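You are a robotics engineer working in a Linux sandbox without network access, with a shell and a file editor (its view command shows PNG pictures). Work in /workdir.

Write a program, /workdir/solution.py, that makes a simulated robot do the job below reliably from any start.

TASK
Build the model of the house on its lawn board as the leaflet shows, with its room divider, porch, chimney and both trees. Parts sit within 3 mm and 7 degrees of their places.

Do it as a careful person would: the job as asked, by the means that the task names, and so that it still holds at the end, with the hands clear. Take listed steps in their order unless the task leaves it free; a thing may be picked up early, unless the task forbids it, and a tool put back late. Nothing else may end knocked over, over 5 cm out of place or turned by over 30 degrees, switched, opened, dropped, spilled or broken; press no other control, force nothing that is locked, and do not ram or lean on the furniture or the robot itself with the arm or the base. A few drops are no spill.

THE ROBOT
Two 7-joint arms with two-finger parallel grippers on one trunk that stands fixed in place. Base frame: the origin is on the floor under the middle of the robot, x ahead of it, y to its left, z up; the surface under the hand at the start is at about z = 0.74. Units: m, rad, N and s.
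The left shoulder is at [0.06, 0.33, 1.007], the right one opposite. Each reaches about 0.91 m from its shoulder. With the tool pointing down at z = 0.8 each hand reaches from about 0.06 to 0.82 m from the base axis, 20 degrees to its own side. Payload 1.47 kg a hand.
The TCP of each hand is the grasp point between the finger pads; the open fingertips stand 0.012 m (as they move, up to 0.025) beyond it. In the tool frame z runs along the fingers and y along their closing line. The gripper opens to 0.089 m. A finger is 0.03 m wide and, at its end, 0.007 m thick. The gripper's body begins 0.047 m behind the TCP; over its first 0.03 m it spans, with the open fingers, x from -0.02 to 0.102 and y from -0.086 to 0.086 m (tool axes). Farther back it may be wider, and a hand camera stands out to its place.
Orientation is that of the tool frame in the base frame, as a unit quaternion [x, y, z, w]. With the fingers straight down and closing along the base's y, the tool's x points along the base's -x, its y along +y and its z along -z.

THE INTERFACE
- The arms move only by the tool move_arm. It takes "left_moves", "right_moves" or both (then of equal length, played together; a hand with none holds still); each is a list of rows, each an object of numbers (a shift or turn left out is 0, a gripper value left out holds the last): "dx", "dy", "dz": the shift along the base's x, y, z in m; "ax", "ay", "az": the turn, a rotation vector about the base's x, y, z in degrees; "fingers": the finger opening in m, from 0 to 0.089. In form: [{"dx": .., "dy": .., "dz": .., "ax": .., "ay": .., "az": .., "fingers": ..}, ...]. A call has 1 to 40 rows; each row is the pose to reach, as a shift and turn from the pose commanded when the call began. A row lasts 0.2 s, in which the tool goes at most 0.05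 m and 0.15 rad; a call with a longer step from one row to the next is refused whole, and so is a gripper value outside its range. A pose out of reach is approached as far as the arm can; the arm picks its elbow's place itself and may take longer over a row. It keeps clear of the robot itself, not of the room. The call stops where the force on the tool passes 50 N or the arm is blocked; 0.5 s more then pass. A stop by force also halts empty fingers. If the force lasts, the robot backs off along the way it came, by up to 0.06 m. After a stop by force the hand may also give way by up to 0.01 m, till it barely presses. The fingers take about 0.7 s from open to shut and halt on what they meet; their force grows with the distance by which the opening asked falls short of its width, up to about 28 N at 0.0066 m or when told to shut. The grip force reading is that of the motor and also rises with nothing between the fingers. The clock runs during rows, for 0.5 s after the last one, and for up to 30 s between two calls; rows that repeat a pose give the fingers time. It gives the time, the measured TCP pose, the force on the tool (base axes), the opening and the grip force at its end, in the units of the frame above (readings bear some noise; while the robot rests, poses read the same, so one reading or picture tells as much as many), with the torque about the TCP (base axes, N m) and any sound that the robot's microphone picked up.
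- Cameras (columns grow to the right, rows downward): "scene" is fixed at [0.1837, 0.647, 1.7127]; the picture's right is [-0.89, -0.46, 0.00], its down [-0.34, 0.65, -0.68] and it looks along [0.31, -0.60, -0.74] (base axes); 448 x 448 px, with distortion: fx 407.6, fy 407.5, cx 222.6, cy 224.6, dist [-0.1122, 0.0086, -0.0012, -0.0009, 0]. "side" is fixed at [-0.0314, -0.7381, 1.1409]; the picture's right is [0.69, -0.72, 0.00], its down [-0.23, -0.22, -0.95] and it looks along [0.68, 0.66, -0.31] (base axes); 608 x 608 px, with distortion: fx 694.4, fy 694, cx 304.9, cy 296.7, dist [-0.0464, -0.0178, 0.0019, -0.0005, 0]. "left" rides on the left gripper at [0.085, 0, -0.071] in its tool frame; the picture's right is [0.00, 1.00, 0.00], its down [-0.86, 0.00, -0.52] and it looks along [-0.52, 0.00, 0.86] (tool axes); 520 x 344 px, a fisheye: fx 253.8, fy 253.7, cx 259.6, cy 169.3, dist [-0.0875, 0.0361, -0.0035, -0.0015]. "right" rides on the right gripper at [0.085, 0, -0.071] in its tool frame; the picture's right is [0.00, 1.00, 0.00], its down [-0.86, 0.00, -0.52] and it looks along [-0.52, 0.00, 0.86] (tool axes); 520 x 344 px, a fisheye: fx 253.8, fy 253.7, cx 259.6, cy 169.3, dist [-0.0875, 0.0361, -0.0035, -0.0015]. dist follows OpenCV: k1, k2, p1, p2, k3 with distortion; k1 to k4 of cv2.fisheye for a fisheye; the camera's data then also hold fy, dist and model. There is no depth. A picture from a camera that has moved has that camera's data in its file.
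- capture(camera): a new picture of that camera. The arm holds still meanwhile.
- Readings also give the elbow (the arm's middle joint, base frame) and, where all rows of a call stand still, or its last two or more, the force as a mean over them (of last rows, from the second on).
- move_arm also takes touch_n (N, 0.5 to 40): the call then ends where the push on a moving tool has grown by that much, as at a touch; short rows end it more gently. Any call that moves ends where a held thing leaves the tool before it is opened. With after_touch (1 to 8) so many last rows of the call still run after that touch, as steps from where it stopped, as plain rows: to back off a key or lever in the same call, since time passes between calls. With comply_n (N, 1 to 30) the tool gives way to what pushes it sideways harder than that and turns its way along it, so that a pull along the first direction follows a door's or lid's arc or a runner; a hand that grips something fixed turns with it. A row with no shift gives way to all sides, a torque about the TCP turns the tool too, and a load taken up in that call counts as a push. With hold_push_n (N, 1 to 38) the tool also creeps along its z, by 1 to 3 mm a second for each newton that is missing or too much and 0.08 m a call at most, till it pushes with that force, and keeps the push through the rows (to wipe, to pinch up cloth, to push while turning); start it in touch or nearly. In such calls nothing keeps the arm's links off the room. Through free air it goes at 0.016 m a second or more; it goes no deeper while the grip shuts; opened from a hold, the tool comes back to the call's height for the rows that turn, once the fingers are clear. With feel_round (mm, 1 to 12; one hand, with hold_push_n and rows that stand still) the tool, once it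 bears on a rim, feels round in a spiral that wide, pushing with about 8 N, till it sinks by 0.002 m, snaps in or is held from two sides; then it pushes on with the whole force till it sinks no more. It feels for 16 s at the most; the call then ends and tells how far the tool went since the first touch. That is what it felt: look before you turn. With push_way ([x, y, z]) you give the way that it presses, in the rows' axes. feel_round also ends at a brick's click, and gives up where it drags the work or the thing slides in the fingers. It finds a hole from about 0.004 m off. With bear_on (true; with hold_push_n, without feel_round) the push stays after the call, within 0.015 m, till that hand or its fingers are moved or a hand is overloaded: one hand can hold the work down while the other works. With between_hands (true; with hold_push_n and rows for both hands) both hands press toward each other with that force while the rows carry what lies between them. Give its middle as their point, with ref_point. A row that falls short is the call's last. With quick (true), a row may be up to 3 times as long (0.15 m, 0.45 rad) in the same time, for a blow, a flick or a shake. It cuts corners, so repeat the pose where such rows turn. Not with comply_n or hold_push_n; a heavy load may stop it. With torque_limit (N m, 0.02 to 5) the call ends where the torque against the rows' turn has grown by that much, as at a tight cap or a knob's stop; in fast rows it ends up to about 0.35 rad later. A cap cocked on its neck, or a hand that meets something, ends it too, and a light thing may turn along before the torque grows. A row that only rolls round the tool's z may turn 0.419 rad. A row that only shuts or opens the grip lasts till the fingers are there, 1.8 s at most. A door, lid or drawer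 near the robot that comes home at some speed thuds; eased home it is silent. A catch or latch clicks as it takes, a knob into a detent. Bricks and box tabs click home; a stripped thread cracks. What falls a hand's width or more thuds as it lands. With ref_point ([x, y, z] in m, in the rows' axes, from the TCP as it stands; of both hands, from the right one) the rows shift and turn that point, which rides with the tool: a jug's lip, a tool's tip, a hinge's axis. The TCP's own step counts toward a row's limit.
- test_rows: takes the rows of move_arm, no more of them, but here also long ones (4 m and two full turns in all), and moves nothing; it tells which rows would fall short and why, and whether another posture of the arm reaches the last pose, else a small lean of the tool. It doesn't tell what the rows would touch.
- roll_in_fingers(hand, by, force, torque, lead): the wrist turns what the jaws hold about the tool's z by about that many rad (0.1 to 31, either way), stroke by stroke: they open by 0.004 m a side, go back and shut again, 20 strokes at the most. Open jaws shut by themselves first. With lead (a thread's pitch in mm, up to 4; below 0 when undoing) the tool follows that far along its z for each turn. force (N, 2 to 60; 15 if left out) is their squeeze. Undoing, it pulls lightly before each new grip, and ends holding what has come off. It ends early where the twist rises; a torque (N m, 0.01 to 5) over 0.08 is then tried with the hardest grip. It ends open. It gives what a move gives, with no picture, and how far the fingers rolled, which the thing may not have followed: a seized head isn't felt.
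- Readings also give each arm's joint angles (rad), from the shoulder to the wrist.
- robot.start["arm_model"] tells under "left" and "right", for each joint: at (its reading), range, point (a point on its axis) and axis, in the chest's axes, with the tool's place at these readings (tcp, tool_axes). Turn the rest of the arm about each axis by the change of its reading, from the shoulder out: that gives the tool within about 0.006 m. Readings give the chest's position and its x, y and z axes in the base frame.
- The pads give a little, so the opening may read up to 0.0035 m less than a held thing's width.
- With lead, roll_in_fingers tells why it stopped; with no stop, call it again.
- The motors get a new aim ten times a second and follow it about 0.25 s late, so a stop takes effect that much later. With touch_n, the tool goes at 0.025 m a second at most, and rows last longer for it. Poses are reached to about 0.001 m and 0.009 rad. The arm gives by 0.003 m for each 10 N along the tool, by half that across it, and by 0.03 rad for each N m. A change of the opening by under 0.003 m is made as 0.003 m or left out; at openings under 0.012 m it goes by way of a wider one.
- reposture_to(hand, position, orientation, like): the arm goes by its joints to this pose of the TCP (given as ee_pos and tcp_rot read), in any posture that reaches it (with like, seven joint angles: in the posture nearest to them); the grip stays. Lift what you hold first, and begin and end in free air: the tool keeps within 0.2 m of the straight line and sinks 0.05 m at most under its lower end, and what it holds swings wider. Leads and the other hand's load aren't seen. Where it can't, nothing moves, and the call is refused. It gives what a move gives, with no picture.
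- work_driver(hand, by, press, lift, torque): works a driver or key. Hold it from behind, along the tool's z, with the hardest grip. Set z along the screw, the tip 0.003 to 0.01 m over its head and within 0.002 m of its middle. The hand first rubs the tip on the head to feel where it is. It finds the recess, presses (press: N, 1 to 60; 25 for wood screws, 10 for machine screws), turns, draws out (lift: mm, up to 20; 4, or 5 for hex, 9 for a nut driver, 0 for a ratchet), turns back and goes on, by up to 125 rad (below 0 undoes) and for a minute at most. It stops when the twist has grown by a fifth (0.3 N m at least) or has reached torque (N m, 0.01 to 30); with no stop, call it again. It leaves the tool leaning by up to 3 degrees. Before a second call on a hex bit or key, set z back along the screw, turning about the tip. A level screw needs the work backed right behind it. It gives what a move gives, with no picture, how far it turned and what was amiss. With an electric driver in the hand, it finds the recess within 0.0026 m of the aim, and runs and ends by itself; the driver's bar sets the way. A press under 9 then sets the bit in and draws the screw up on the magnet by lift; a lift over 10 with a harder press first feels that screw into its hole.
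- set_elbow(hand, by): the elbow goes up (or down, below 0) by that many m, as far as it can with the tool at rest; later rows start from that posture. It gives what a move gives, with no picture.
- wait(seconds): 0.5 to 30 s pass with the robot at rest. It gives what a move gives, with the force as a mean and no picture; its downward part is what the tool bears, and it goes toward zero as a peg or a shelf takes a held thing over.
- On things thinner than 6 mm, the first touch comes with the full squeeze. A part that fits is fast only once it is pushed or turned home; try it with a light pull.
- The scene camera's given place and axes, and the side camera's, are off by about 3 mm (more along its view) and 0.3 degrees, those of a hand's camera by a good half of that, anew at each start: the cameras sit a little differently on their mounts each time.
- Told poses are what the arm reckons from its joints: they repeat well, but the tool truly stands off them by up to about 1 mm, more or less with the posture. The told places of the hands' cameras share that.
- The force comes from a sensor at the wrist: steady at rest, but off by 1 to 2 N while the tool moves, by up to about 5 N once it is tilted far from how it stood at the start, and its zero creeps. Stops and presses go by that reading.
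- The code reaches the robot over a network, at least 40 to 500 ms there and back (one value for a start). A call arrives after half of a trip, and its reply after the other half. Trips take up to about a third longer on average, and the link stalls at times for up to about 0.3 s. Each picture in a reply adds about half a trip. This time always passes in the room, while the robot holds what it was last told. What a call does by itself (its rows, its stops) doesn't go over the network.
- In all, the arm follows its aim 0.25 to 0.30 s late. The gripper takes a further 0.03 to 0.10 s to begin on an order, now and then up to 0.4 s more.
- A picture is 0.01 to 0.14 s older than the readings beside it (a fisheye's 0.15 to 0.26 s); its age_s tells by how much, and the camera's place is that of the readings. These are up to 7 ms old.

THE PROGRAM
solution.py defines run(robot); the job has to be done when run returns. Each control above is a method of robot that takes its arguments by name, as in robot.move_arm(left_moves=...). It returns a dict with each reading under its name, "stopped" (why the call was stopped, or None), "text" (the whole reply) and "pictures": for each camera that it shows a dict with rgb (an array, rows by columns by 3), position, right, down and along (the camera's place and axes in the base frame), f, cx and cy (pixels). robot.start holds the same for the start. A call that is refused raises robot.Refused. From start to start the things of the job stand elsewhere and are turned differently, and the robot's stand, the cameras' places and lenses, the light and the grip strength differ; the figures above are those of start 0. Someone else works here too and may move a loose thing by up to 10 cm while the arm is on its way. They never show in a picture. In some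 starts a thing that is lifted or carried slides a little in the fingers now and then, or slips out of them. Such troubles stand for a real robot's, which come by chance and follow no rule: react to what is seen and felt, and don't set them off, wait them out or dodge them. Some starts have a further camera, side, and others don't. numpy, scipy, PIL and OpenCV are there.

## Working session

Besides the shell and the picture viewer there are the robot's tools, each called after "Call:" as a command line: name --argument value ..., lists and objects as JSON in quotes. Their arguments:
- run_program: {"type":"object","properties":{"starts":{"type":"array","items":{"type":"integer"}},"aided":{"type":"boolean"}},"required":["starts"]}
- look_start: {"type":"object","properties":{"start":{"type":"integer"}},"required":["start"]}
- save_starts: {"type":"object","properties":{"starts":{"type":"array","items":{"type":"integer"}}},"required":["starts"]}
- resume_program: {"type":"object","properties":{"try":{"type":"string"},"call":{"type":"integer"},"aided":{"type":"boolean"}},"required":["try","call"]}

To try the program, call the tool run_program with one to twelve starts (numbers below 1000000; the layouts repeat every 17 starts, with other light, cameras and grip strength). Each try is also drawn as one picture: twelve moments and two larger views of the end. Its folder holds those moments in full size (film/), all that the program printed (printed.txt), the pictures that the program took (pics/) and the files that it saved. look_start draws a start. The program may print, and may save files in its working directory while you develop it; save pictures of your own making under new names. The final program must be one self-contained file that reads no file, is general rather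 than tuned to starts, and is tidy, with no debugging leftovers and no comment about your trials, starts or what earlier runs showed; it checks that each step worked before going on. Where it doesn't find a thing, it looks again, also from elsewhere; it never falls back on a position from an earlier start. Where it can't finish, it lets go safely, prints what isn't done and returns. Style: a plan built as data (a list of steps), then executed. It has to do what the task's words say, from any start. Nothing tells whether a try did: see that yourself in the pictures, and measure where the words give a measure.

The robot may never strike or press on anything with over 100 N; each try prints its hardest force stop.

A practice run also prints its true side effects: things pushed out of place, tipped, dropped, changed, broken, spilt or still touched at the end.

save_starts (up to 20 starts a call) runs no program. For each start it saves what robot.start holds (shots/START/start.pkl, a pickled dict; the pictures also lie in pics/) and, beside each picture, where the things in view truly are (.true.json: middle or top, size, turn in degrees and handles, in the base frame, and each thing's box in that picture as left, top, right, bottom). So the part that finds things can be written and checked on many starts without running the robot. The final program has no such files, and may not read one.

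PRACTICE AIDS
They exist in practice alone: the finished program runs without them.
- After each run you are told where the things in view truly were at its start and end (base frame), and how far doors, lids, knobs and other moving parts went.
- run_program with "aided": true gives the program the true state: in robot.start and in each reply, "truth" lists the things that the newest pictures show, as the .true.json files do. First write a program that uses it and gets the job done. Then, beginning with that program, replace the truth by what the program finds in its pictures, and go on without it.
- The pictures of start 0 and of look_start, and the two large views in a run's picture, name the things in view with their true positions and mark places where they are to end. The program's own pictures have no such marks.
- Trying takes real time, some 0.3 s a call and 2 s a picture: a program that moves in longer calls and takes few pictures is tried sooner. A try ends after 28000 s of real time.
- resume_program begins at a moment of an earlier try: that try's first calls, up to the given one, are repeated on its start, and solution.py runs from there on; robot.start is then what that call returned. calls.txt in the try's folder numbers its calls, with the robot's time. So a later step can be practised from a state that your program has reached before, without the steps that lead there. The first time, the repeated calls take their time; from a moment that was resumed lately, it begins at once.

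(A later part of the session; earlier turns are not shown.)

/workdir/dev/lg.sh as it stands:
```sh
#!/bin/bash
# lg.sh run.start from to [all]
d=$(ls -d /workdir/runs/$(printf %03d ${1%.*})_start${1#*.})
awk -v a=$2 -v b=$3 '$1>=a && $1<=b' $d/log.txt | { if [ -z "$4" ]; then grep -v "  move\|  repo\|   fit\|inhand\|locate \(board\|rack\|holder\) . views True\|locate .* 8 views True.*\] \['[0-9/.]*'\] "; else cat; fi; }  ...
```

View /workdir/view/a.png

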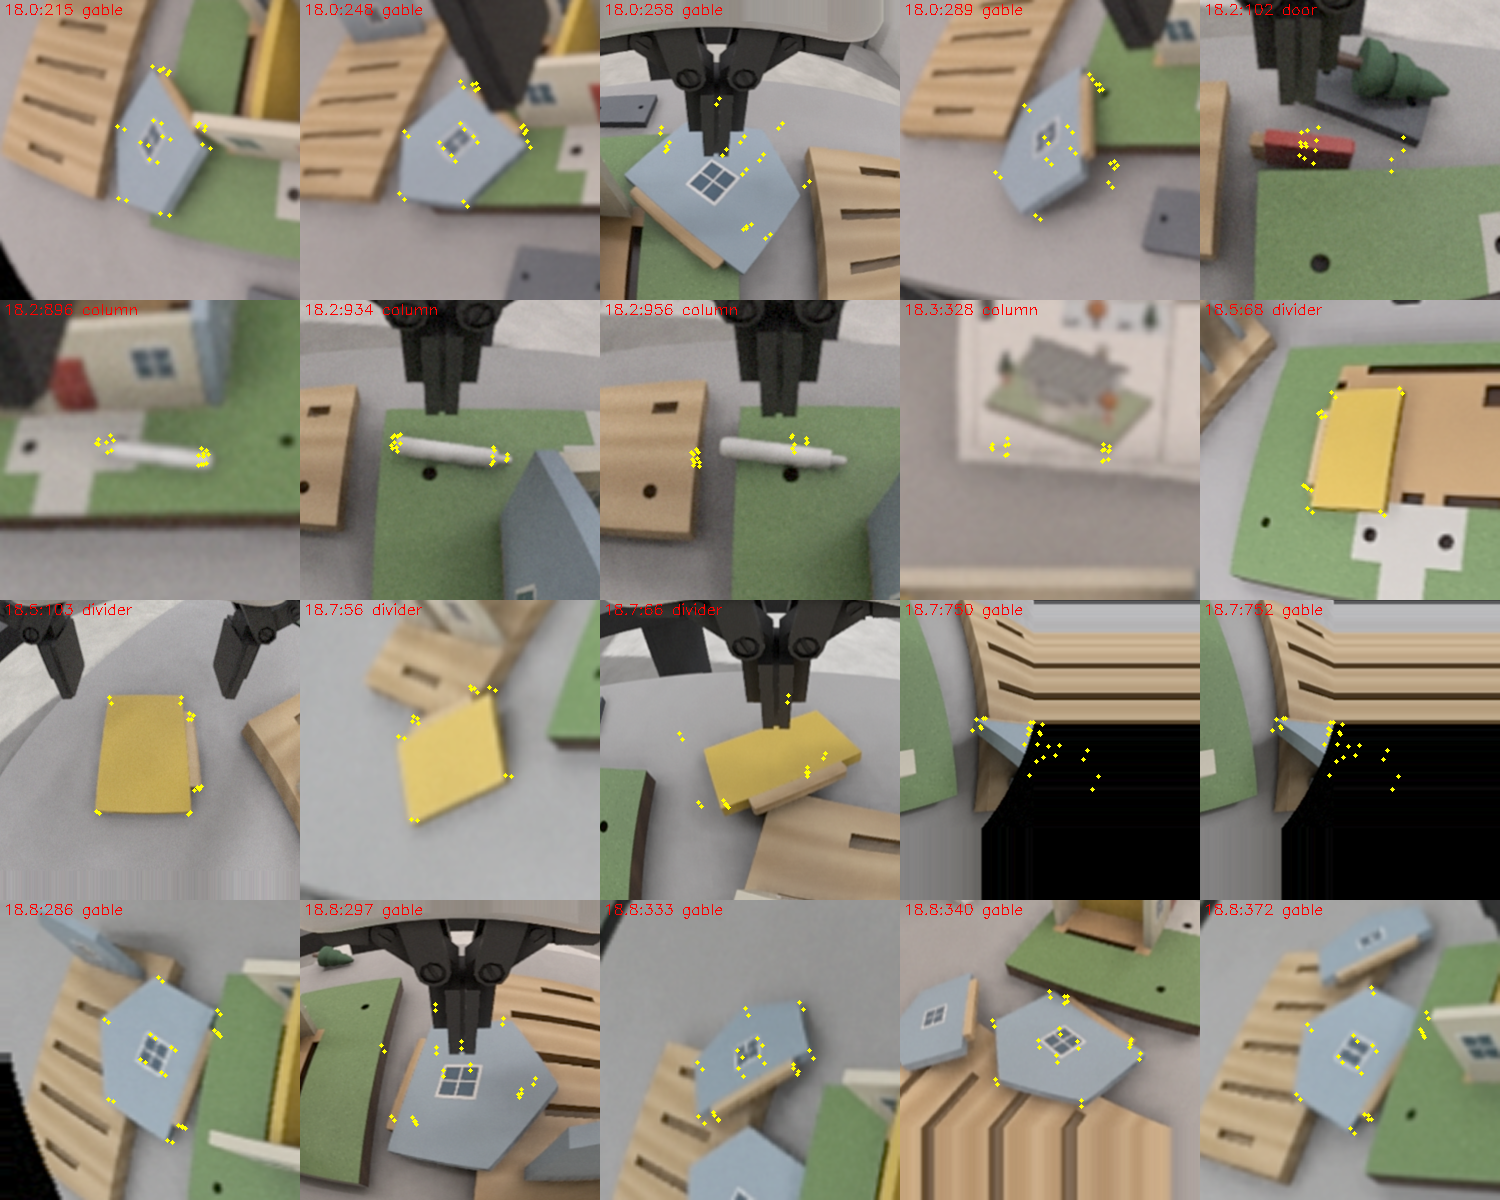

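```bash
cd /workdir/dev; W=170 ./lg.sh 18.5 46 180 | head -70; W=170 ./lg.sh 18.5 399 520 | head -50
```

```text
 46 106 text move_arm stopped in row 15 (left hand): the held thing left the tool; the commanded pose is now the measured one
 46 106 PRINT divider: stopped in row 15 (left hand): the held thing left the tool
 47 107 grip l 0.012 w12.1 F [0.0, -0.9, 0.3]
 68 142 locate divider 8 views True [687.5 102.2 763.3] tilt 90 true[0.5 -0.8 -0.7] t90 NEW [315/0.88, 183/0.75, 315/0.88, 183/0.75, 126/0.68, 189/0.76, 86/0.63, 171/0.75
 68 142 HANDOVER divider
 68 142 TAKE divider left tilt 0/45 stretch 0.89/0.80 hold [-18. 16.8 34. ] to [567.7 21.8 925.8]
 71 180 locate divider 1 views True [683. 100.3 763.4] tilt 90 true[-4. -2.7 -0.6] t90 [-4.5 -1.9 0.1 0. 0.1 -0. ] [123/0.96, 101/0.92, 101/0.92] 0.5s
 73 183 locate canopy 1 views True [548.1 -42.3 782.9] tilt 90 true[26.1 21.7 37.9] t0 [20.4 20. 43.1 -36.8 81.9 3.3] [10/0.87, 4/0.71, ] 1.5s
 73 183 locate divider 1 views True [684.6 101.7 764. ] tilt 90 true[-2.4 -1.3 -0. ] t90 [1.6 1.4 0.6 0. 0. 0. ] [123/0.85, 82/0.77] 0.3s
 77 191 grip l 0 w67.9 F [0.0, -0.9, 0.2]
 82 212 TAKE divider right tilt 46/10 stretch 0.68/0.97 hold [36.7 0. 76.2] to [706. 84.6 751.3]
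 87 217 locate canopy 1 views True [520.9 -64.8 744.9] tilt 0 true[-1.1 -0.8 -0.1] t0 [-22.7 -20.2 -43. 114. 51.1 125.4] [103/1.00, 110/1.00, 103/1.00, 96/0.99, 104/1.00,
 89 217 text test_rows right hand would fall short: row 8, 9, 10, 11, 12 (row 8: the arm would meet the other arm; short by 0.029 m and 0.367 rad; no clear posture reache
 89 217 PRINT divider: the arm cant follow the path
 90 222 grip r 0.0309 w30.7 F [-0.6, 0.0, -0.4]
 91 223 SET ASIDE divider
 100 241 text move_arm stopped in row 11 (left hand): the force on the tool changed by as much as was asked; the commanded pose now lies on the rows line, as far along as
 101 242 grip l 0.082 w82.2 F [-0.2, -0.9, 0.1]
 103 244 locate divider 1 views True [558.2 308.7 743.3] tilt 90 true[-0.8 -0.3 -0.7] t90 [0.4 -0.2 0.1 -0. 0.1 -0.1] [140/0.91, 39/0.66] 0.2s
 103 244 HANDOVER divider
 103 244 TAKE divider left tilt 0/45 stretch 0.67/0.73 hold [18. 16.8 34. ] to [557.5 24. 925.8]
 108 263 locate divider 1 views True [557.6 307.7 743.7] tilt 90 true[-1.4 -1.3 -0.3] t90 [-0.6 -1.1 0.4 -0. -0. -0. ] [75/0.91, 42/0.80, 42/0.80] 0.2s
 110 266 locate divider 1 views True [557.9 308.6 743.7] tilt 90 true[-1.1 -0.4 -0.3] t90 [0.4 0.9 -0.1 0. 0. 0. ] [154/0.94, 47/0.71] 0.2s
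 114 272 grip l 0 w67.9 F [-0.1, -0.7, -0.1]
 119 281 TAKE divider right tilt 48/20 stretch 0.55/0.93 hold [-32.6 0. 70.8] to [706. 84.6 751.3]
 126 286 text test_rows right hand would fall short: row 4, 5, 6 (row 4: the arm would meet the other arm; short by 0.016 m and 0.052 rad; no clear posture reaches the la
 126 286 PRINT divider: the arm cant follow the path
 127 290 grip r 0.0312 w31.3 F [-0.1, -0.3, 0.0]
 128 291 SET ASIDE divider
 138 312 text move_arm stopped in row 12 (left hand): the force on the tool changed by as much as was asked; the commanded pose now lies on the rows line, as far along as
 139 314 grip l 0.082 w82.2 F [0.1, -0.7, 0.3]
 141 315 locate divider 1 views True [557.4 302.8 743.5] tilt 90 true[0.4 -2.2 -0.5] t90 [-0.2 0.5 0. 0.1 0.4 0.1] [209/0.98, 75/0.77] 0.2s
 141 315 HANDOVER divider
 141 315 TAKE divider left tilt 0/45 stretch 0.64/0.73 hold [18. 16.8 34. ] to [557.5 24. 925.8]
 146 338 locate maple 1 views True [529.5 58.6 771.7] tilt 0 true[-0.5 -3.4 -0.3] t0 [-1. -2.5 -0. -0. -0. -0. ] [16/1.00] 0.0s
 146 338 locate divider 1 views True [557.2 302.7 743.7] tilt 90 true[0.2 -2.3 -0.3] t90 [-0.2 -0.1 0.3 -0. -0.1 -0. ] [134/0.99, 53/0.81, 53/0.81] 0.1s
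 148 341 locate divider 1 views True [557.3 302.7 743.7] tilt 90 true[0.3 -2.3 -0.3] t90 [0.1 0.1 -0. -0.1 -0. -0.1] [204/0.98, 67/0.75] 0.2s
 152 347 grip l 0 w67.9 F [0.1, -1.0, 0.7]
 158 358 TAKE divider right tilt 48/20 stretch 0.54/0.92 hold [-34.4 0. 75.5] to [703.8 84.9 751.6]
 165 364 text test_rows right hand would fall short: row 4, 5, 6 (row 4: the arm would meet the other arm; short by 0.035 m and 0.14 rad; no clear posture reaches the las
 165 364 PRINT divider: the arm cant follow the path
 166 367 grip r 0.0309 w30.7 F [0.1, -0.3, -0.2]
 167 369 SET ASIDE divider
 177 389 text move_arm stopped in row 12 (left hand): the force on the tool changed by as much as was asked; the commanded pose now lies on the rows line, as far along as
 178 390 grip l 0.082 w82.2 F [0.4, -0.5, -0.1]
 180 392 locate divider 1 views True [557.1 302.7 743.5] tilt 90 true[0.1 -2.3 -0.5] t90 [-0.5 0.5 0.3 0.1 0.4 -0. ] [183/0.94, 63/0.73] 0.6s
 180 392 HANDOVER divider
 180 392 TAKE divider left tilt 0/45 stretch 0.64/0.73 hold [18. 16.8 34. ] to [557.5 24. 925.8]
 399 812 text test_rows right hand would fall short: row 4, 5, 6 (row 4: the arm would meet the other arm; short by 0.011 m and 0.035 rad; no clear posture reaches the la
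 399 812 PRINT divider: the arm cant follow the path
 399 812 PRINT SKIPPED the divider could not be done
 399 812 STEP 3 build door real 1029 cpu 257
 399 812 TAKE door left tilt 10/10 stretch 0.87/0.87 hold [-2.4 0. 54.4] to [653. 49.7 751.6]
 405 822 locate maple 1 views True [529.1 63.8 771.7] tilt 0 true[-0.9 1.8 -0.3] t0 [-0.4 5.2 0. 0. -0. 0. ] [10/1.00] 0.1s
 408 825 text move_arm stopped in row 5 (left hand): the force on the tool changed by as much as was asked; the commanded pose now lies on the rows line, as far along as 
 408 825 PRINT door: the fingers met something
 409 826 grip r 0.0309 w30.7 F [-0.1, 0.0, -0.6]
 410 828 SET ASIDE divider
 420 849 text move_arm stopped in row 12 (left hand): the force on the tool changed by as much as was asked; the commanded pose now lies on the rows line, as far along as
 421 850 grip l 0.082 w82.2 F [0.5, -0.4, 0.1]
 423 852 locate divider 1 views True [556.9 282. 743.4] tilt 90 true[-0.1 -2. -0.6] t90 [-0.2 0.1 -0.1 0.5 0.1 -0. ] [178/0.99, 76/0.77] 0.8s
 423 852 TAKE door left tilt 9/10 stretch 0.87/0.87 hold [-2.4 0. 54.4] to [653. 49.7 751.6]
 434 870 grip l 0 w8.1 F [0.6, -0.4, 0.2]
 439 878 grip l 0 w0.0 F [0.8, -0.2, -0.3]
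 439 878 PRINT door: FORCED DROP
 440 879 grip l 0.012 w12.1 F [0.6, -0.2, 0.1]
 461 917 locate divider 8 views True [557.1 283.3 743.7] tilt 90 true[0.1 -0.7 -0.3] t90 [0.3 1.3 0.3 0. -0. 0.1] [440/0.93, 148/0.74, 147/0.73] 0.5s
 461 917 locate door 8 views True [625. -40. 764.4] tilt 90 true[-0. -0. 0.4] t90 NEW [141/0.85, 85/0.76, 90/0.77, 10/0.54, 145/0.85, 87/0.76, 150/0.86, 89/0.78, 85/0.75,
 461 917 TAKE maple right tilt 0/0 stretch 0.83/0.73 hold [0. 0. 57.9] to [580.1 -156.4 749.7]
 463 953 locate maple 1 views True [529.2 62. 771.7] tilt 0 true[-0.8 -0. -0.3] t0 [-1.1 0.4 0. 0. -0. -0.1] [38/1.00] 0.1s
 465 956 locate maple 1 views True [528.8 62.9 772.1] tilt 0 true[-1.2 0.9 0.1] t0 [-0.4 0.9 0.4 -0. -0. -0.6] [94/1.00] 0.1s
 469 962 grip r 0 w36.9 F [-0.3, 0.3, 0.0]
 472 967 text move_arm heard: thud
 474 970 grip r 0 w0.0 F [0.0, 0.2, -0.5]
 474 970 PRINT door: FORCED DROP
 475 971 grip r 0.012 w12.1 F [-0.2, 0.5, -0.3]
 497 1009 locate divider 8 views True [557. 283.4 743.5] tilt 90 true[-0. -0.6 -0.5] t90 [-0.1 0.1 -0.2 0. 0. -0.1] [446/0.94, 144/0.73, 144/0.73] 1.8s
 497 1009 locate door 8 views True [624.6 -40.1 764.2] tilt 90 true[-0.4 -0.1 0.2] t90 [-0.4 -0. -0.1 -0.1 0.2 -0. ] [196/0.92, 109/0.81, 109/0.81] 1.3s
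 497 1009 locate maple 8 views False [] 2.4s
 517 1046 locate board 16 views True [679.9 49.4 750.5] tilt 0 true[-0.1 -0.6 0.5] t0 [-0.5 -0.3 0.9 0. 0.1 -0.1] [4978/0.94] 0.9s
 517 1046 locate rack 16 views True [753. 361.7 748.8] tilt 0 true[1. -1.3 -0.2] t0 [-0.2 -0.7 0.4 -0. -0. -0. ] [2124/0.87] 2.2s
 517 1046 locate holder 16 views True [550.3 -211.1 749.9] tilt 0 true[0.3 -0.1 0.9] t0 [-0.3 0.5 0.8 0.1 0. 0.1] [1280/0.89] 1.8s
 517 1046 locate divider 16 views True [557. 282.7 744. ] tilt 90 true[-0. -1.3 0. ] t90 [-0.1 -0.7 0.6 -0. -0. -0.1] [686/0.90, 291/0.75, 289/0.74] 2.4s
 517 1046 locate door 16 views True [624.1 -40.3 765. ] tilt 90 true[-0.9 -0.3 1. ] t90 [-0.4 -0.1 0.8 0. 0.1 -0. ] [268/0.86, 152/0.76, 150/0.76] 1.6s
 517 1046 locate roof 16 views True [728.3 -295.2 771.4] tilt 0 true[0.3 -0.2 0.4] t0 [-0.1 0.5 0.3 -0.1 -0.1 -0.1] [744/0.90] 0.8s
 517 1046 locate canopy 16 views True [523.2 -63.7 745.3] tilt 0 true[0.2 0.3 0.3] t0 [-0.3 -0.1 0.5 -0. -0. 0. ] [596/0.90] 0.4s
 517 1046 locate fir 16 views True [553.1 -374.7 754.9] tilt 101 true[0.1 0.3 -0.1] t101 [-0.2 0.3 0.5 0. -0. 0. ] [337/0.88] 0.4s
 517 1046 locate maple 16 views False [] 3.1s
 517 1046 locate maple 16 views False [] 2.6s
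 517 1046 PRINT door: the maple is nowhere to be seen
```

```bash
cd /workdir/dev; W=170 ./lg.sh 18.7 56 135 | head -50;  W=170 ./lg.sh 18.7 530 590 | head -30; W=170 ./lg.sh 18.9 35 135 | head -40
```

```text
 56 124 locate divider 8 views True [519.4 291.9 756.2] tilt 111 true[2.4 -0.1 0.2] t111 NEW [221/0.82, 221/0.82, 220/0.82, 153/0.77, 220/0.82, 153/0.77, 214/0.83, 213/0.
 56 124 SLIDE divider
 60 145 locate divider 1 views True [515.3 291.9 755.1] tilt 110 true[-1.7 -0.1 -0.9] t111 [-3.7 0.2 -2.2 -0.7 1.8 0.2] [216/0.99, 21/0.60, 40/0.69] 0.3s
 61 149 text move_arm stopped in row 12 (left hand): the force on the tool changed by as much as was asked; the commanded pose now lies on the rows line, as far along as 
 63 154 rub [-12.8 -48.3 -0. ] [-13. -49.2 -4.2]
 66 156 locate divider 1 views True [506. 270.3 744.1] tilt 90 true[-1. 1.3 0.1] t90 [3.3 26.9 -0.1 -0. 0. 0.3] [152/0.88, 49/0.70, 148/0.87, 50/0.70, 47/0.70] 2.5s
 66 156 PRINT divider: there was no way to take it from where it lay
 66 156 HANDOVER divider
 66 156 TAKE divider left tilt 0/45 stretch 0.60/0.68 hold [25. 18.3 34. ] to [512. 24. 926.1]
 69 170 locate divider 1 views True [507.5 271.7 744.1] tilt 90 true[0.5 2.7 0.1] t90 [1.4 1.5 -0. -0. -0. 0.3] [80/0.91, 36/0.77, 35/0.76] 0.5s
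 71 173 locate divider 1 views True [507.2 271. 744.3] tilt 90 true[0.2 2. 0.3] t90 [-0.3 -0.8 0.2 0.1 0. -0.2] [125/0.91, 9/0.50, 48/0.73] 0.5s
 75 179 grip l 0 w67.9 F [0.2, 0.4, -0.3]
 80 186 TAKE divider right tilt 46/10 stretch 0.54/0.92 hold [-30.4 0. 71.4] to [657. 84.4 752.7]
 87 192 text test_rows right hand would fall short: row 4, 5, 6 (row 4: the arm would meet the other arm; short by 0.023 m and 0.087 rad; no clear posture reaches the las
 87 192 PRINT divider: the arm cant follow the path
 88 194 grip r 0.0308 w30.7 F [0.6, 0.2, 0.9]
 89 196 SET ASIDE divider
 99 215 text move_arm stopped in row 12 (left hand): the force on the tool changed by as much as was asked; the commanded pose now lies on the rows line, as far along as 
 100 217 grip l 0.082 w82.1 F [0.1, 0.6, 0.2]
 102 218 locate divider 1 views True [509.2 479.3 744.2] tilt 90 true[0.2 1.3 0.2] t90 [0.4 0.1 0.2 -0.1 -0.1 0.2] [119/0.88, 67/0.78] 0.6s
 102 218 HANDOVER divider
 102 218 TAKE divider left tilt 0/45 stretch 0.62/0.61 hold [-18. 16.8 34. ] to [512. 24. 926.1]
 107 237 locate divider 1 views True [509.8 481.5 744.1] tilt 90 true[0.8 3.5 0.1] t90 [0.6 2.2 -0.1 -0.1 0. -0. ] [123/0.97, 50/0.80, 50/0.80] 0.1s
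 109 240 locate divider 1 views True [509.1 479.1 744.2] tilt 90 true[0.1 1.1 0.2] t90 [-0.7 -2.4 0.1 0.1 -0. -0. ] [131/0.87, 59/0.72] 0.2s
 113 245 grip l 0 w67.9 F [0.1, 0.4, 0.2]
 119 254 TAKE divider right tilt 46/10 stretch 0.75/0.92 hold [30.4 0. 71.4] to [657. 84.4 752.7]
 126 259 text test_rows right hand would fall short: row 8, 9, 10, 11 (row 8: the arm would meet the other arm; short by 0.025 m and 0.244 rad; no clear posture reaches t
 126 259 PRINT divider: the arm cant follow the path
 127 261 grip r 0.0308 w30.7 F [1.2, 0.4, 0.1]
 128 263 SET ASIDE divider
 530 916 grip l 0 w0.0 F [1.1, -0.1, -0.5]
 530 916 PRINT gable: FORCED DROP
 531 918 grip l 0.012 w11.9 F [1.2, -0.1, -0.6]
 551 948 locate divider 8 views True [535.2 524.1 744.1] tilt 90 true[2.2 0.1 0.1] t90 [0.3 -0. -0. -0. 0. 0. ] [243/0.94, 168/0.84, 168/0.84] 1.1s
 551 948 locate gable 8 views True [708.7 302.4 814.6] tilt 0 true[1.7 0.4 0.6] t0 NEW [242/0.88, 262/0.89, 27/0.54, 17/0.50, 48/0.61, 142/0.77, 263/0.89, 36/0.60, ] 19.0
 551 948 TAKE gable left tilt 10/10 stretch 0.87/0.87 hold [30.4 0. 93.4] to [656.8 -31.4 751.6]
 554 966 locate gable 1 views True [705.8 300.4 814.7] tilt 0 true[-1.2 -1.6 0.7] t0 [-2.6 -2.4 0.1 -0.4 -0.4 -0.1] [197/1.00] 0.1s
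 556 968 locate gable 1 views True [706. 300.6 814.4] tilt 0 true[-1. -1.4 0.4] t0 [0.1 0.6 -0.4 0.4 0.1 0. ] [154/1.00] 0.1s
 560 973 grip l 0 w8.1 F [1.3, 0.2, 0.0]
 562 976 text move_arm stopped in row 4 (left hand): the held thing left the tool; the commanded pose is now the measured one
 562 976 PRINT gable: stopped in row 4 (left hand): the held thing left the tool
 563 977 grip l 0.012 w11.9 F [1.0, -0.1, -0.2]
 584 1009 locate divider 8 views True [535.3 523.9 744.2] tilt 90 true[2.3 -0.1 0.2] t90 [0.1 -0.2 0.1 -0. 0. 0.1] [255/0.95, 160/0.83, 162/0.83] 0.7s
 584 1009 locate gable 8 views True [727.6 267.3 803.3] tilt 40 true[1.6 -0.7 1.3] t41 NEW [224/0.80, 422/0.93, 421/0.93, 416/0.92, 425/0.93, ] 12.1s
 584 1009 SLIDE gable
 584 1009 PRINT gable: there was no way to take it from where it lay
 584 1009 SLIDE gable
 584 1009 PRINT gable: there was no way to take it from where it lay
 584 1009 SLIDE gable
 584 1009 PRINT gable: there was no way to take it from where it lay
 584 1009 SLIDE gable
 584 1009 PRINT gable: there was no way to take it from where it lay
 584 1009 SLIDE gable
 584 1009 PRINT gable: there was no way to take it from where it lay
 584 1009 SLIDE gable
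 584 1009 PRINT gable: there was no way to take it from where it lay
 584 1009 SLIDE gable
 584 1009 PRINT gable: there was no way to take it from where it lay
 584 1009 SLIDE gable
 584 1009 PRINT gable: there was no way to take it from where it lay
 40 113 locate canopy 8 views True [514.8 -141.6 746.1] tilt 0 true[0.8 -1.6 1.1] t0 NEW [93/0.82, 7/0.54, 93/0.82, ] 6.7s
 60 162 locate fir 8 views True [506.2 -154.2 765.6] tilt 101 true[1.2 -1.2 0.6] t101 NEW [158/0.85, 43/0.66, 156/0.85, 153/0.84, ] 11.9s
 60 162 STEP 1 draw_near rack [479.5 -611.4 877. 453. ] real 296 cpu 71
 60 162 TAKE divider left tilt 0/0 stretch 0.85/0.70 hold [-0. -0. 71.6] to [574. 210.4 751.8]
 69 189 grip l 0 w8.0 F [-0.4, -0.1, 0.5]
 74 199 grip l 0.019 w18.9 F [0.0, -0.1, 0.1]
 76 201 sight 0.99 divider on rack [0.4 -88.8 -8.2] lean [0.1 -0.2] yaw -0.1 true[1. -1.5 1.2] t0
 76 201 STEP 2 build divider real 326 cpu 73
 76 201 TAKE divider left tilt 10/10 stretch 0.74/0.92 hold [30.4 0. 71.4] to [705.8 -16.6 753.1]
 85 215 grip l 0 w8.0 F [0.0, 0.0, 0.5]
 88 222 text move_arm heard: thud
 90 225 grip l 0 w0.0 F [0.1, -0.3, 0.3]
 90 225 PRINT divider: FORCED DROP
 91 227 grip l 0.012 w12.2 F [-0.3, -0.1, 0.0]
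 112 266 locate divider 8 views False [] 1.3s
 132 305 locate board 16 views True [680.7 -51.9 751.6] tilt 0 true[0.7 -1.9 1.6] t0 [-0.3 0.1 0.5 0.1 0. 0.1] [5523/0.96] 1.0s
 132 305 locate rack 16 views True [660.7 215.6 751.1] tilt 0 true[0.7 -2.4 2.1] t0 [-0.9 -0.6 0.9 -0.1 0.1 0. ] [4102/0.92] 3.6s
 132 305 locate holder 16 views True [538.5 -305.1 750. ] tilt 0 true[0.5 -1.1 1. ] t0 [-0. 0.3 0.2 0. 0.1 -0.1] [1269/0.89] 2.4s
 132 305 locate roof 16 views True [700.9 -358.4 772.8] tilt 0 true[-0.1 -1.4 1.8] t0 [0.5 0.2 -0.1 0.1 -0. 0.1] [1001/0.96] 1.5s
 132 305 locate canopy 16 views True [514.9 -141.6 746.1] tilt 0 true[0.9 -1.6 1.1] t0 [0.1 0.1 -0. 0. -0. -0. ] [471/0.95] 0.9s
 132 305 locate maple 16 views True [520.6 -452.2 773.1] tilt 0 true[0.6 -1.2 1.1] t0 [0.1 0.3 0.1 -0. 0. -0.1] [193/0.95] 0.7s
 132 305 locate fir 16 views True [506.4 -153.8 765.7] tilt 101 true[1.4 -0.8 0.7] t101 [0.2 0.3 -0.2 0.1 -0. -0.2] [253/0.79] 0.9s
 132 305 locate divider 16 views False [] 3.7s
 132 305 locate divider 16 views False [] 4.6s
 132 305 PRINT divider: the divider is nowhere to be seen
```

```bash
cd /workdir/dev; W=200 ./lg.sh 18.9 0 60 | grep -v calib | head -24;  W=170 ./lg.sh 18.2 415 545 | grep -v "  *text move_arm stopped" | head -50
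```

```text
 0 0 STEP 0 survey real 0 cpu 1
 20 42 locate roof 8 views True [700.8 -358.3 772.9] tilt 0 true[-0.2 -1.3 1.9] t0 NEW [542/0.96, 538/0.96, 542/0.96, 542/0.96, ] 33.1s
 20 42 locate canopy 8 views False [] 23.2s
 20 42 locate maple 8 views True [520.7 -452.4 772.9] tilt 0 true[0.7 -1.4 0.9] t0 NEW [143/0.99, 87/0.90, 88/0.87, 86/0.90, 74/0.87, 137/1.00, 101/0.93, 142/1.00, ] 22.7s
 20 42 locate fir 8 views False [] 26.9s
 20 42 locate canopy 8 views False [] 16.0s
 20 42 locate fir 8 views False [] 12.6s
 40 113 locate canopy 8 views True [514.8 -141.6 746.1] tilt 0 true[0.8 -1.6 1.1] t0 NEW [93/0.82, 7/0.54, 93/0.82, ] 6.7s
 60 162 locate fir 8 views True [506.2 -154.2 765.6] tilt 101 true[1.2 -1.2 0.6] t101 NEW [158/0.85, 43/0.66, 156/0.85, 153/0.84, ] 11.9s
 60 162 STEP 1 draw_near rack [479.5 -611.4 877. 453. ] real 296 cpu 71
 60 162 TAKE divider left tilt 0/0 stretch 0.85/0.70 hold [-0. -0. 71.6] to [574. 210.4 751.8]
 415 772 locate gable 8 views True [668.1 147.3 765.2] tilt 90 true[1.1 -0.7 1.2] t90 NEW [405/0.87, 57/0.58, 60/0.59, 60/0.59, 52/0.57, 403/0.87, 54/0.58, 397/0.86, 55/0
 415 772 HANDOVER gable
 415 772 TAKE gable left tilt 0/45 stretch 0.87/0.67 hold [-0. 13.2 -8.5] to [552.7 39.2 910.4]
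 418 798 locate gable 1 views True [665.5 148.1 765.3] tilt 90 true[-1.5 0.1 1.3] t90 [-2.3 0.7 0. 0. 0.1 -0.4] [139/0.89, ] 0.7s
 420 802 locate gable 1 views True [666.7 146.8 765.8] tilt 90 true[-0.3 -1.2 1.8] t90 [0.8 -1.1 0.2 -0.2 0.3 0.4] [213/0.89, ] 1.2s
 424 808 grip l 0 w80.0 F [0.1, -0.3, -0.8]
 429 816 TAKE gable right tilt 46/10 stretch 0.64/0.88 hold [-2.4 0. 108.4] to [671.3 -31.6 752.3]
 434 823 locate fir 1 views True [521.4 265.6 754.5] tilt 101 true[0.4 3.6 -0.5] t101 [-1.3 3.9 -0.1 -0. 0. 0.3] [31/0.98] 0.1s
 439 830 grip r 0 w8.0 F [-2.1, 0.3, -0.7]
 440 832 grip l 0.089 w88.8 F [-0.8, 0.1, 0.3]
 449 845 sight 0.91 gable on board [81.9 26.5 90.8] lean [0.8 0.1] yaw 90.1 true[0.1 -0.7 1. ] t1
 456 854 sight 0.92 gable on board [83.9 26.7 70.4] lean [0.1 -0. ] yaw 89.6 true[0.3 0.2 1.3] t1
 461 863 sight 0.80 gable on board [83.7 28.1 3.1] lean [0.3 -0.6] yaw 90.2 true[-0.1 0.1 1.6] t1
 468 872 sight 0.77 gable on board [81.3 27.9 0.2] lean [0.1 -0.2] yaw 89.6 true[0.4 0. 0.6] t1
 471 876 sight 0.83 gable on board [81.5 27.4 3.7] lean [0.1 -0.2] yaw 89.6 true[-0.3 -0.2 1.4] t1
 476 884 sight 0.75 gable on board [80.9 26.7 -0.1] lean [0.2 -0.3] yaw 89.7 true[1. 0.2 2.1] t1
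 479 888 sight 0.80 gable on board [80.9 26.4 4.2] lean [0.1 -0.2] yaw 89.7 true[-0.1 0.3 0.6] t1
 486 898 sight 0.74 gable on board [81.3 27.6 -0.2] lean [0.2 -0.3] yaw 90.1 true[0. 0. 1.2] t1
 489 902 sight 0.84 gable on board [81.6 27.1 4.6] lean [0.1 -0.3] yaw 90.1 true[-0.4 -0.5 0.9] t1
 495 911 sight 0.76 gable on board [80.4 28.2 -0.3] lean [0.1 -0. ] yaw 89.9 true[-0.4 -0.2 0. ] t1
 498 915 sight 0.81 gable on board [80.3 28.2 4.6] lean [-0. -0.2] yaw 89.7 true[0. 0.2 0.9] t1
 505 925 sight 0.78 gable on board [80.7 28.2 -0.1] lean [0.6 -0. ] yaw 89.8 true[-0.1 -0. 0.4] t1
 508 929 sight 0.86 gable on board [80.9 27.7 4.5] lean [0.6 -0. ] yaw 89.8 true[-0.7 0. 0.7] t1
 515 938 sight 0.78 gable on board [81.1 25.6 -1.8] lean [0.2 -0.4] yaw 89.9 true[0.1 0. 0.4] t1
 518 942 sight 0.82 gable on board [81.2 26.4 4.9] lean [0.3 -0.4] yaw 89.8 true[-0.3 -0.1 0.2] t1
 525 952 sight 0.78 gable on board [82.8 28. -0.3] lean [0.3 -0.5] yaw 89.8 true[-0.7 -0.6 0.8] t1
 528 956 sight 0.83 gable on board [82.4 27.4 4.5] lean [0.5 -0.4] yaw 89.9 true[-0.2 -0.8 0.9] t1
 535 966 sight 0.76 gable on board [80.5 28.1 -0. ] lean [-0.1 -0.6] yaw 89.8 true[-0.9 0.2 0.3] t1
 538 970 sight 0.82 gable on board [80.9 28.8 4.7] lean [-0.3 -0.3] yaw 89.9 true[-0.4 -0.1 0.7] t1
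 538 970 PRINT gable: it does not go home
 544 978 sight 0.83 gable on board [81. 26.4 4.6] lean [0.2 -0. ] yaw 90.0 true[-0.5 -0.4 0.8] t0
```

```bash
cd /workdir/dev; W=230 ./lg.sh 18.2 449 486 all | grep -v "text move_arm stopped"| grep -v "locate board"
```

```text
 449 845 fit [448, 449] gable [-0.1 0. -0. 0. 0.1 0. ] [295 343] c0.93 true[1. -1. 1.2] t1 | cam [-0.2 1.6 -0.4 -0.2 -0. 0.1] | board [0.4 0.8 -0.1 -0.1 -0.2 0.1] [1598 2101] c0.69 true[0.5 0.2 1.8] t0
 449 845 inhand gable true [57. -1.1 39.4] est [57.3 -0.4 38.4] [-64.3 -76.5 -76.7] tilt 1 101
 449 845 sight 0.91 gable on board [81.9 26.5 90.8] lean [0.8 0.1] yaw 90.1 true[0.1 -0.7 1. ] t1
 450 849 move r by [-1.2 -0.5 -0. ] err [-1.2 0.5 -0.4 -0.2 0.1 -0.2] F [0.5, -1.3, -1.0] w8.0 
 451 850 move r by [1.4 -0.1 0.4] err [-0.5 -0.2 0.5 0. 0.1 -0. ] F [0.7, -1.0, -0.9] w8.0 
 452 851 move r by [0.7 0.2 -0.5] err [0.9 0.1 0.1 0. 0. 0. ] F [0.7, -0.9, -1.1] w8.0 
 453 852 move r by [-0.9 -0.1 -0.1] err [-0. 0.7 -0.6 0. 0. 0. ] F [0.6, -1.0, -0.9] w8.0 
 454 854 move r by [0. 0. -20.5] err [0.1 -0.6 0.4 0. 0. 0. ] F [0.6, -1.1, -0.9] w8.0 5
 456 854 fit [455, 456] gable [-0.1 0. -0. 0. 0. -0. ] [316 340] c0.93 true[0.4 0.1 1.3] t1 | cam [-0.6 1.7 -0.8 -0.1 -0.1 0.1] | board [0.3 1.1 -0.4 -0.1 -0.2 0. ] [1582 2154] c0.66 true[0.6 0.4 1.4] t0
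 456 854 inhand gable true [56.7 -0.3 39.7] est [57.2 -0.4 38.4] [-64.3 -76.5 -76.7] tilt 1 101
 456 854 sight 0.92 gable on board [83.9 26.7 70.4] lean [0.1 -0. ] yaw 89.6 true[0.3 0.2 1.3] t1
 457 858 move r by [-1.1 0.2 -0. ] err [-1. 0.8 -0. -0.2 0.3 -0.1] F [0.9, -1.1, -0.7] w8.0 
 458 859 move r by [1.5 -0.4 0. ] err [-0.1 -0.3 -0.1 0. 0. 0. ] F [0.4, -1.1, -0.8] w8.0 
 459 863 move r by [0. 0. -67.6] err [-0.2 -0.2 -0.2 0.2 -0.8 0.4] F [0.7, -1.1, -1.1] w8.0 5
 461 863 fit [460, 461] gable [-0. 0. -0. 0. 0. 0.] [206 260] c0.87 true[-0.1 0.1 1.7] t1 | cam [-0.8 1.6 -1.1 -0.1 -0.1 0.1] | board [0.1 1.1 -1.1 0. -0.1 -0. ] [1501 2121] c0.60 true[0.2 0.3 1. ] t0
 461 863 inhand gable true [57. -0.3 40.1] est [57.2 -0.4 38.5] [-64.3 -76.5 -76.8] tilt 1 101
 461 863 sight 0.80 gable on board [83.7 28.1 3.1] lean [0.3 -0.6] yaw 90.2 true[-0.1 0.1 1.6] t1
 462 867 move r by [-1.3 2.8 -0.4] err [-0.2 0.7 -0.1 -0.1 0.3 -0.1] F [0.6, -1.0, -1.2] w8.0 
 463 868 move r by [0.8 -0.4 0.1] err [-0.8 0.3 0.1 0. 0. 0. ] F [0.7, -1.0, -1.2] w8.0 
 464 869 move r by [0.8 -0.3 -0.1] err [0.2 -0.3 -0.2 0. 0. 0. ] F [0.7, -1.1, -0.9] w8.0 
 465 870 move r by [-0.2 0.3 0.2] err [0.2 -0.3 -0.1 0. 0. 0. ] F [0.7, -1.2, -0.9] w8.0 
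 466 872 move r by [0. 0. -17.9] err [0.4 0.6 15.3 0. -0.2 -0.1] F [0.6, -1.1, 0.0] w8.0 7
 468 872 fit [467, 468] gable [-0. -0. -0. -0. 0. -0.] [198 256] c0.84 true[0.4 0. 0.6] t1 | cam [-0.7 1.7 -1. -0. -0.1 0.1] | board [0.1 1.3 -1.2 0. -0.1 -0. ] [1526 2102] c0.60 true[0.3 0.6 0.9] t0
 468 872 inhand gable true [56.7 -0.4 39. ] est [57.2 -0.4 38.5] [-64.2 -76.5 -76.8] tilt 1 101
 468 872 sight 0.77 gable on board [81.3 27.9 0.2] lean [0.1 -0.2] yaw 89.6 true[0.4 0. 0.6] t1
 469 876 move r by [0. 0. 4.5] err [-1.4 -0. -0.7 -0.1 0. 0. ] F [0.6, -1.0, -1.2] w8.0 
 471 876 fit [470, 471] gable [-0. -0. -0. -0. 0. -0.] [211 260] c0.85 true[-0.1 -0.2 1.7] t1 | cam [-0.7 1.7 -0.9 -0. -0.2 0. ] | board [0.1 1.2 -1. 0. -0.1 -0. ] [1506 2123] c0.60 true[0.3 0.6 1.2] t0
 471 876 inhand gable true [56.9 -0.6 40.2] est [56.8 -0.4 38.7] [-64.3 -76.4 -76.7] tilt 1 101
 471 876 sight 0.83 gable on board [81.5 27.4 3.7] lean [0.1 -0.2] yaw 89.6 true[-0.3 -0.2 1.4] t1
 472 880 move r by [-1.5 0. -1.1] err [-0.8 -0.5 0.7 -0.3 -0. -0.2] F [0.6, -1.0, -1.1] w8.0 
 473 882 move r by [0.8 1. -0.7] err [-0.3 -0. -0.6 0. 0. 0. ] F [0.7, -1.2, -1.2] w8.0 
 474 884 move r by [0. 0. -17.4] err [0. 0.1 14.8 0.1 -0. 0. ] F [0.5, -1.1, 0.4] w8.0 7
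 476 884 fit [475, 476] gable [0. 0. -0. 0. -0. 0.] [200 267] c0.85 true[1. 0.2 2.1] t1 | cam [-0.3 1.9 -1.4 -0.1 -0.2 -0. ] | board [0.1 1.4 -1.3 0. -0.2 -0.1] [1537 2124] c0.60 true[0.5 0.5 0.7] t0
 476 884 inhand gable true [55.4 -0.2 40.6] est [56.9 -0.4 38.7] [-64.3 -76.4 -76.7] tilt 1 101
 476 884 sight 0.75 gable on board [80.9 26.7 -0.1] lean [0.2 -0.3] yaw 89.7 true[1. 0.2 2.1] t1
 477 888 move r by [0. 0. 4.8] err [-1.2 0.3 -0.4 -0.1 0.1 0.1] F [0.6, -1.3, -1.0] w8.0 
 479 888 fit [478, 479] gable [-0. -0. 0. -0. 0. 0.] [219 274] c0.87 true[0. 0.4 0.7] t1 | cam [-0.2 1.6 -1. -0. -0.1 0. ] | board [0.2 1.3 -1.1 0. -0.2 -0.1] [1527 2128] c0.59 true[0.5 0.5 0.9] t0
 479 888 inhand gable true [56.7 0. 39.4] est [56.7 -0.3 38.8] [-64.4 -76.5 -76.7] tilt 1 101
 479 888 sight 0.80 gable on board [80.9 26.4 4.2] lean [0.1 -0.2] yaw 89.7 true[-0.1 0.3 0.6] t1
 480 892 move r by [-0.4 -1.6 -1.5] err [-1.2 0.9 0.3 -0.3 -0. -0.1] F [0.7, -1.0, -1.2] w8.0 
 481 893 move r by [1.1 -0.3 -0.3] err [-0. -0.4 -0.3 0. 0. 0. ] F [0.6, -1.0, -1.2] w8.0 
 482 894 move r by [0. 0.4 0.3] err [-0. -0.4 -0.3 0. 0. 0. ] F [0.7, -1.1, -1.2] w8.0 
 483 895 move r by [0. 0.4 0.3] err [0.5 0.6 0.5 0. 0. 0. ] F [0.8, -1.1, -1.3] w8.0 
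 484 898 move r by [0. 0. -18.5] err [-0.3 -0.1 15. 0.1 0. 0.4] F [0.7, -1.1, 0.0] w8.0 7
 486 898 fit [485, 486] gable [0. -0. -0. -0. -0. -0.] [189 256] c0.84 true[0. 0. 1.2] t1 | cam [-0.4 1.8 -1.1 -0. -0.1 0. ] | board [0.1 1.4 -1.2 0. -0.2 -0.1] [1517 2113] c0.60 true[0.4 0.7 0.9] t0
 486 898 inhand gable true [56.5 -0.3 40. ] est [56.7 -0.3 38.8] [-64.4 -76.5 -76.7] tilt 1 101
 486 898 sight 0.74 gable on board [81.3 27.6 -0.2] lean [0.2 -0.3] yaw 90.1 true[0. 0. 1.2] t1
```

```bash
cd /workdir/dev; W=170 ./lg.sh 18.3 690 800 | grep -v "  *text move_arm stopped" | head -24; echo; W=190 ./lg.sh 18.12 414 507 | grep -v "  *text move_arm stopped" | head -50
```

```text
 690 1170 grip r 0.0206 w20.4 F [-0.4, -0.8, 0.1]
 694 1172 sight 0.92 roof on board [0.2 24.3 55.8] lean [0. -0.3] yaw -0.1 true[-1.4 -1.7 1.3] t0
 694 1172 STEP 15 build chimney real 1663 cpu 443
 694 1172 TAKE chimney right tilt 10/10 stretch 0.56/0.86 hold [0. -2.4 146.6] to [681.5 -101.4 752.7]
 705 1188 grip r 0 w22.0 F [-0.4, -0.8, 0.1]
 711 1196 sight 0.85 chimney on board [52.3 51.1 140.6] lean [-0.3 0.6] yaw -0.1 true[-2.8 -0.3 -0.9] t1
 718 1205 sight 0.85 chimney on board [50.2 51.2 100.4] lean [-0. -0.2] yaw 0.3 true[-2.5 -0.3 -0.9] t1
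 725 1216 sight 0.58 chimney on board [50.7 51.4 4.9] lean [0.1 -0.3] yaw -0.2 true[-1.8 0. -0.3] t1
 730 1222 sight 0.68 chimney on board [50.8 50.8 -0.9] lean [0.3 -0. ] yaw 0.2 true[-1.8 0.6 -1. ] t1
 733 1226 sight 0.70 chimney on board [51. 51.3 6.8] lean [0.2 -0.1] yaw 0.2 true[-1.2 0.2 -0.3] t1
 739 1234 sight 0.60 chimney on board [51.2 52.1 0. ] lean [-0.3 0. ] yaw -0.2 true[-0.9 -0.3 0.7] t2
 742 1237 sight 0.68 chimney on board [51.6 50.1 6.1] lean [-0.4 0.5] yaw -0.2 true[-1.1 0.3 -0. ] t2
 749 1245 sight 0.63 chimney on board [51.1 51.5 -0.4] lean [0.1 -0.2] yaw 0.2 true[-1. -0. -0.2] t1
 752 1248 sight 0.66 chimney on board [50.7 49.6 5.2] lean [0.2 0.6] yaw 0.9 true[-1.9 -0.2 -0.4] t1
 757 1255 sight 0.63 chimney on board [50.7 51.6 -0.2] lean [-0.1 -0.3] yaw -0.9 true[-1.6 0.7 -0.5] t1
 760 1258 sight 0.61 chimney on board [50. 50.2 5.2] lean [0. 0.2] yaw -0.7 true[-1.2 -0.1 0.2] t1
 765 1265 sight 0.60 chimney on board [51.1 52.2 0. ] lean [-0.2 0.1] yaw -0.1 true[-1.5 0.2 -0.5] t2
 768 1268 sight 0.61 chimney on board [51.8 51. 6.3] lean [-0.4 0.3] yaw -0.1 true[-1.4 0.3 -0.3] t2
 775 1276 sight 0.61 chimney on board [50.6 50.9 -0.6] lean [0.3 0. ] yaw 0.1 true[-0.5 0.3 -0.6] t2
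 778 1279 sight 0.61 chimney on board [51. 49.2 6.1] lean [0.2 0.2] yaw -0.0 true[-0.9 0.1 -0. ] t2
 785 1288 sight 0.63 chimney on board [51.2 51.1 -1.3] lean [0.1 -0.3] yaw -0.1 true[-0.8 0.5 -0.4] t1
 788 1291 sight 0.60 chimney on board [51. 49.3 4.9] lean [0.1 0.8] yaw 0.0 true[-1.2 0.1 -0.4] t2
 795 1300 sight 0.60 chimney on board [50.5 50.9 -1. ] lean [-0.2 -0.6] yaw 0.1 true[-0.9 0.1 -0.6] t1
 798 1304 sight 0.53 chimney on board [51.5 49.1 6.4] lean [-0.4 -0.8] yaw -0.1 true[-0.8 0.3 -0.4] t1

 414 659 sight 0.60 column on board [27.7 -54. -7.9] lean [0. 0.2] yaw 45.0 true[-1. 0.7 0.4] t0
 414 659 STEP 13 build canopy real 794 cpu 136
 414 659 TAKE canopy left tilt 0/0 stretch 0.87/0.92 hold [0. 0. 18.2] to [574.9 -99.7 808.3]
 419 671 locate canopy 1 views True [478.3 -151. 748. ] tilt 10 true[-0.7 -1. 3. ] t0 [-1.4 0.3 3.9 -0.4 10. -0. ] [44/0.77, 38/0.74, 46/0.77, 97/0.99, 38/0.74, 93/0.98, 56/0.86] 2.2s
 419 671 PRINT canopy: it has moved
 420 673 grip r 0.032799999999999996 w32.8 F [-0.3, 0.1, 0.4]
 421 675 TAKE canopy left tilt 0/10 stretch 0.87/0.87 hold [1.6 -0. 14.1] to [574.9 -99.7 808.3]
 424 677 locate canopy 1 views True [479.4 -151.1 744.1] tilt 0 true[0.4 -1.1 -0.9] t0 [2. -0.1 -3.9 0.4 -10. 0.1] [48/0.78] 0.1s
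 424 677 PRINT canopy: it has moved
 425 678 grip r 0.044800000000000006 w44.8 F [-0.4, -0.2, 0.6]
 426 680 TAKE canopy left tilt 10/10 stretch 0.82/0.87 hold [2.6 0. 19.5] to [574.9 -99.7 808.3]
 429 685 locate canopy 1 views True [478.6 -149.6 744.1] tilt 0 true[-0.4 0.4 -0.9] t0 [-0.8 1.5 0. -0. 0. -0.1] [117/0.99] 0.1s
 431 689 locate canopy 1 views True [477.4 -149.9 744.1] tilt 0 true[-1.6 0.1 -0.9] t0 [-1.2 -0.4 -0. 0. -0.1 0. ] [168/0.99] 0.2s
 435 694 grip l 0 w80.0 F [-0.3, -0.1, 0.2]
 441 700 sight 0.84 canopy on board [-1.4 -53.7 88.4] lean [-0. -0.3] yaw -90.0 true[-2.1 0.6 -0.6] t0
 448 709 sight 0.82 canopy on board [-0.2 -55.5 70. ] lean [0. -0.3] yaw -89.8 true[-2. 0.1 -1. ] t0
 454 716 sight 0.88 canopy on board [-0.7 -56. 59.8] lean [-0.3 0.1] yaw -89.9 true[-1.3 0.6 -0.8] t1
 461 726 sight 0.80 canopy on board [0.1 -52.9 46.6] lean [0. 0.1] yaw -90.3 true[-1.7 -0.3 -0.7] t1
 462 731 grip l 0.089 w88.8 F [0.0, -0.2, 0.2]
 466 734 sight 0.91 canopy on board [0.3 -53.3 47.8] lean [-0.2 -6.4] yaw -90.1 true[-2.2 0.5 -0.1] t0
 466 734 PRINT canopy: it does not sit well
 466 734 TAKE canopy right tilt 7/0 stretch 0.72/0.76 hold [0. 0. 14.2] to [574.7 -100.2 808. ]
 477 752 grip r 0 w80.0 F [-0.3, -0.3, 2.7]
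 483 758 sight 0.85 canopy on board [-0.2 -52.7 61. ] lean [-0.5 2. ] yaw -90.2 true[-0.8 -0.3 0.3] t2
 490 766 sight 0.86 canopy on board [-0.4 -55.3 70.9] lean [-0.1 0.4] yaw -90.1 true[-0.5 -0.1 0. ] t1
 497 775 sight 0.84 canopy on board [0.6 -54.9 58. ] lean [0.3 -0.2] yaw -90.0 true[-1.3 -0.1 0.5] t0
 503 784 sight 0.76 canopy on board [-0.7 -52.6 47.1] lean [0. -0.2] yaw -90.0 true[-1.1 -0.1 -0. ] t0
 504 788 grip r 0.089 w88.8 F [-0.1, -0.4, 0.3]
 507 790 sight 0.92 canopy on board [-0.2 -53.5 47.6] lean [-0. -0.6] yaw -89.9 true[-0.4 -0.3 -0.1] t0
 507 790 STEP 14 build roof real 942 cpu 163
 507 790 TAKE roof right tilt 0/0 stretch 0.83/0.89 hold [-0. 0. 78.6] to [654.1 -100.3 816. ]
```

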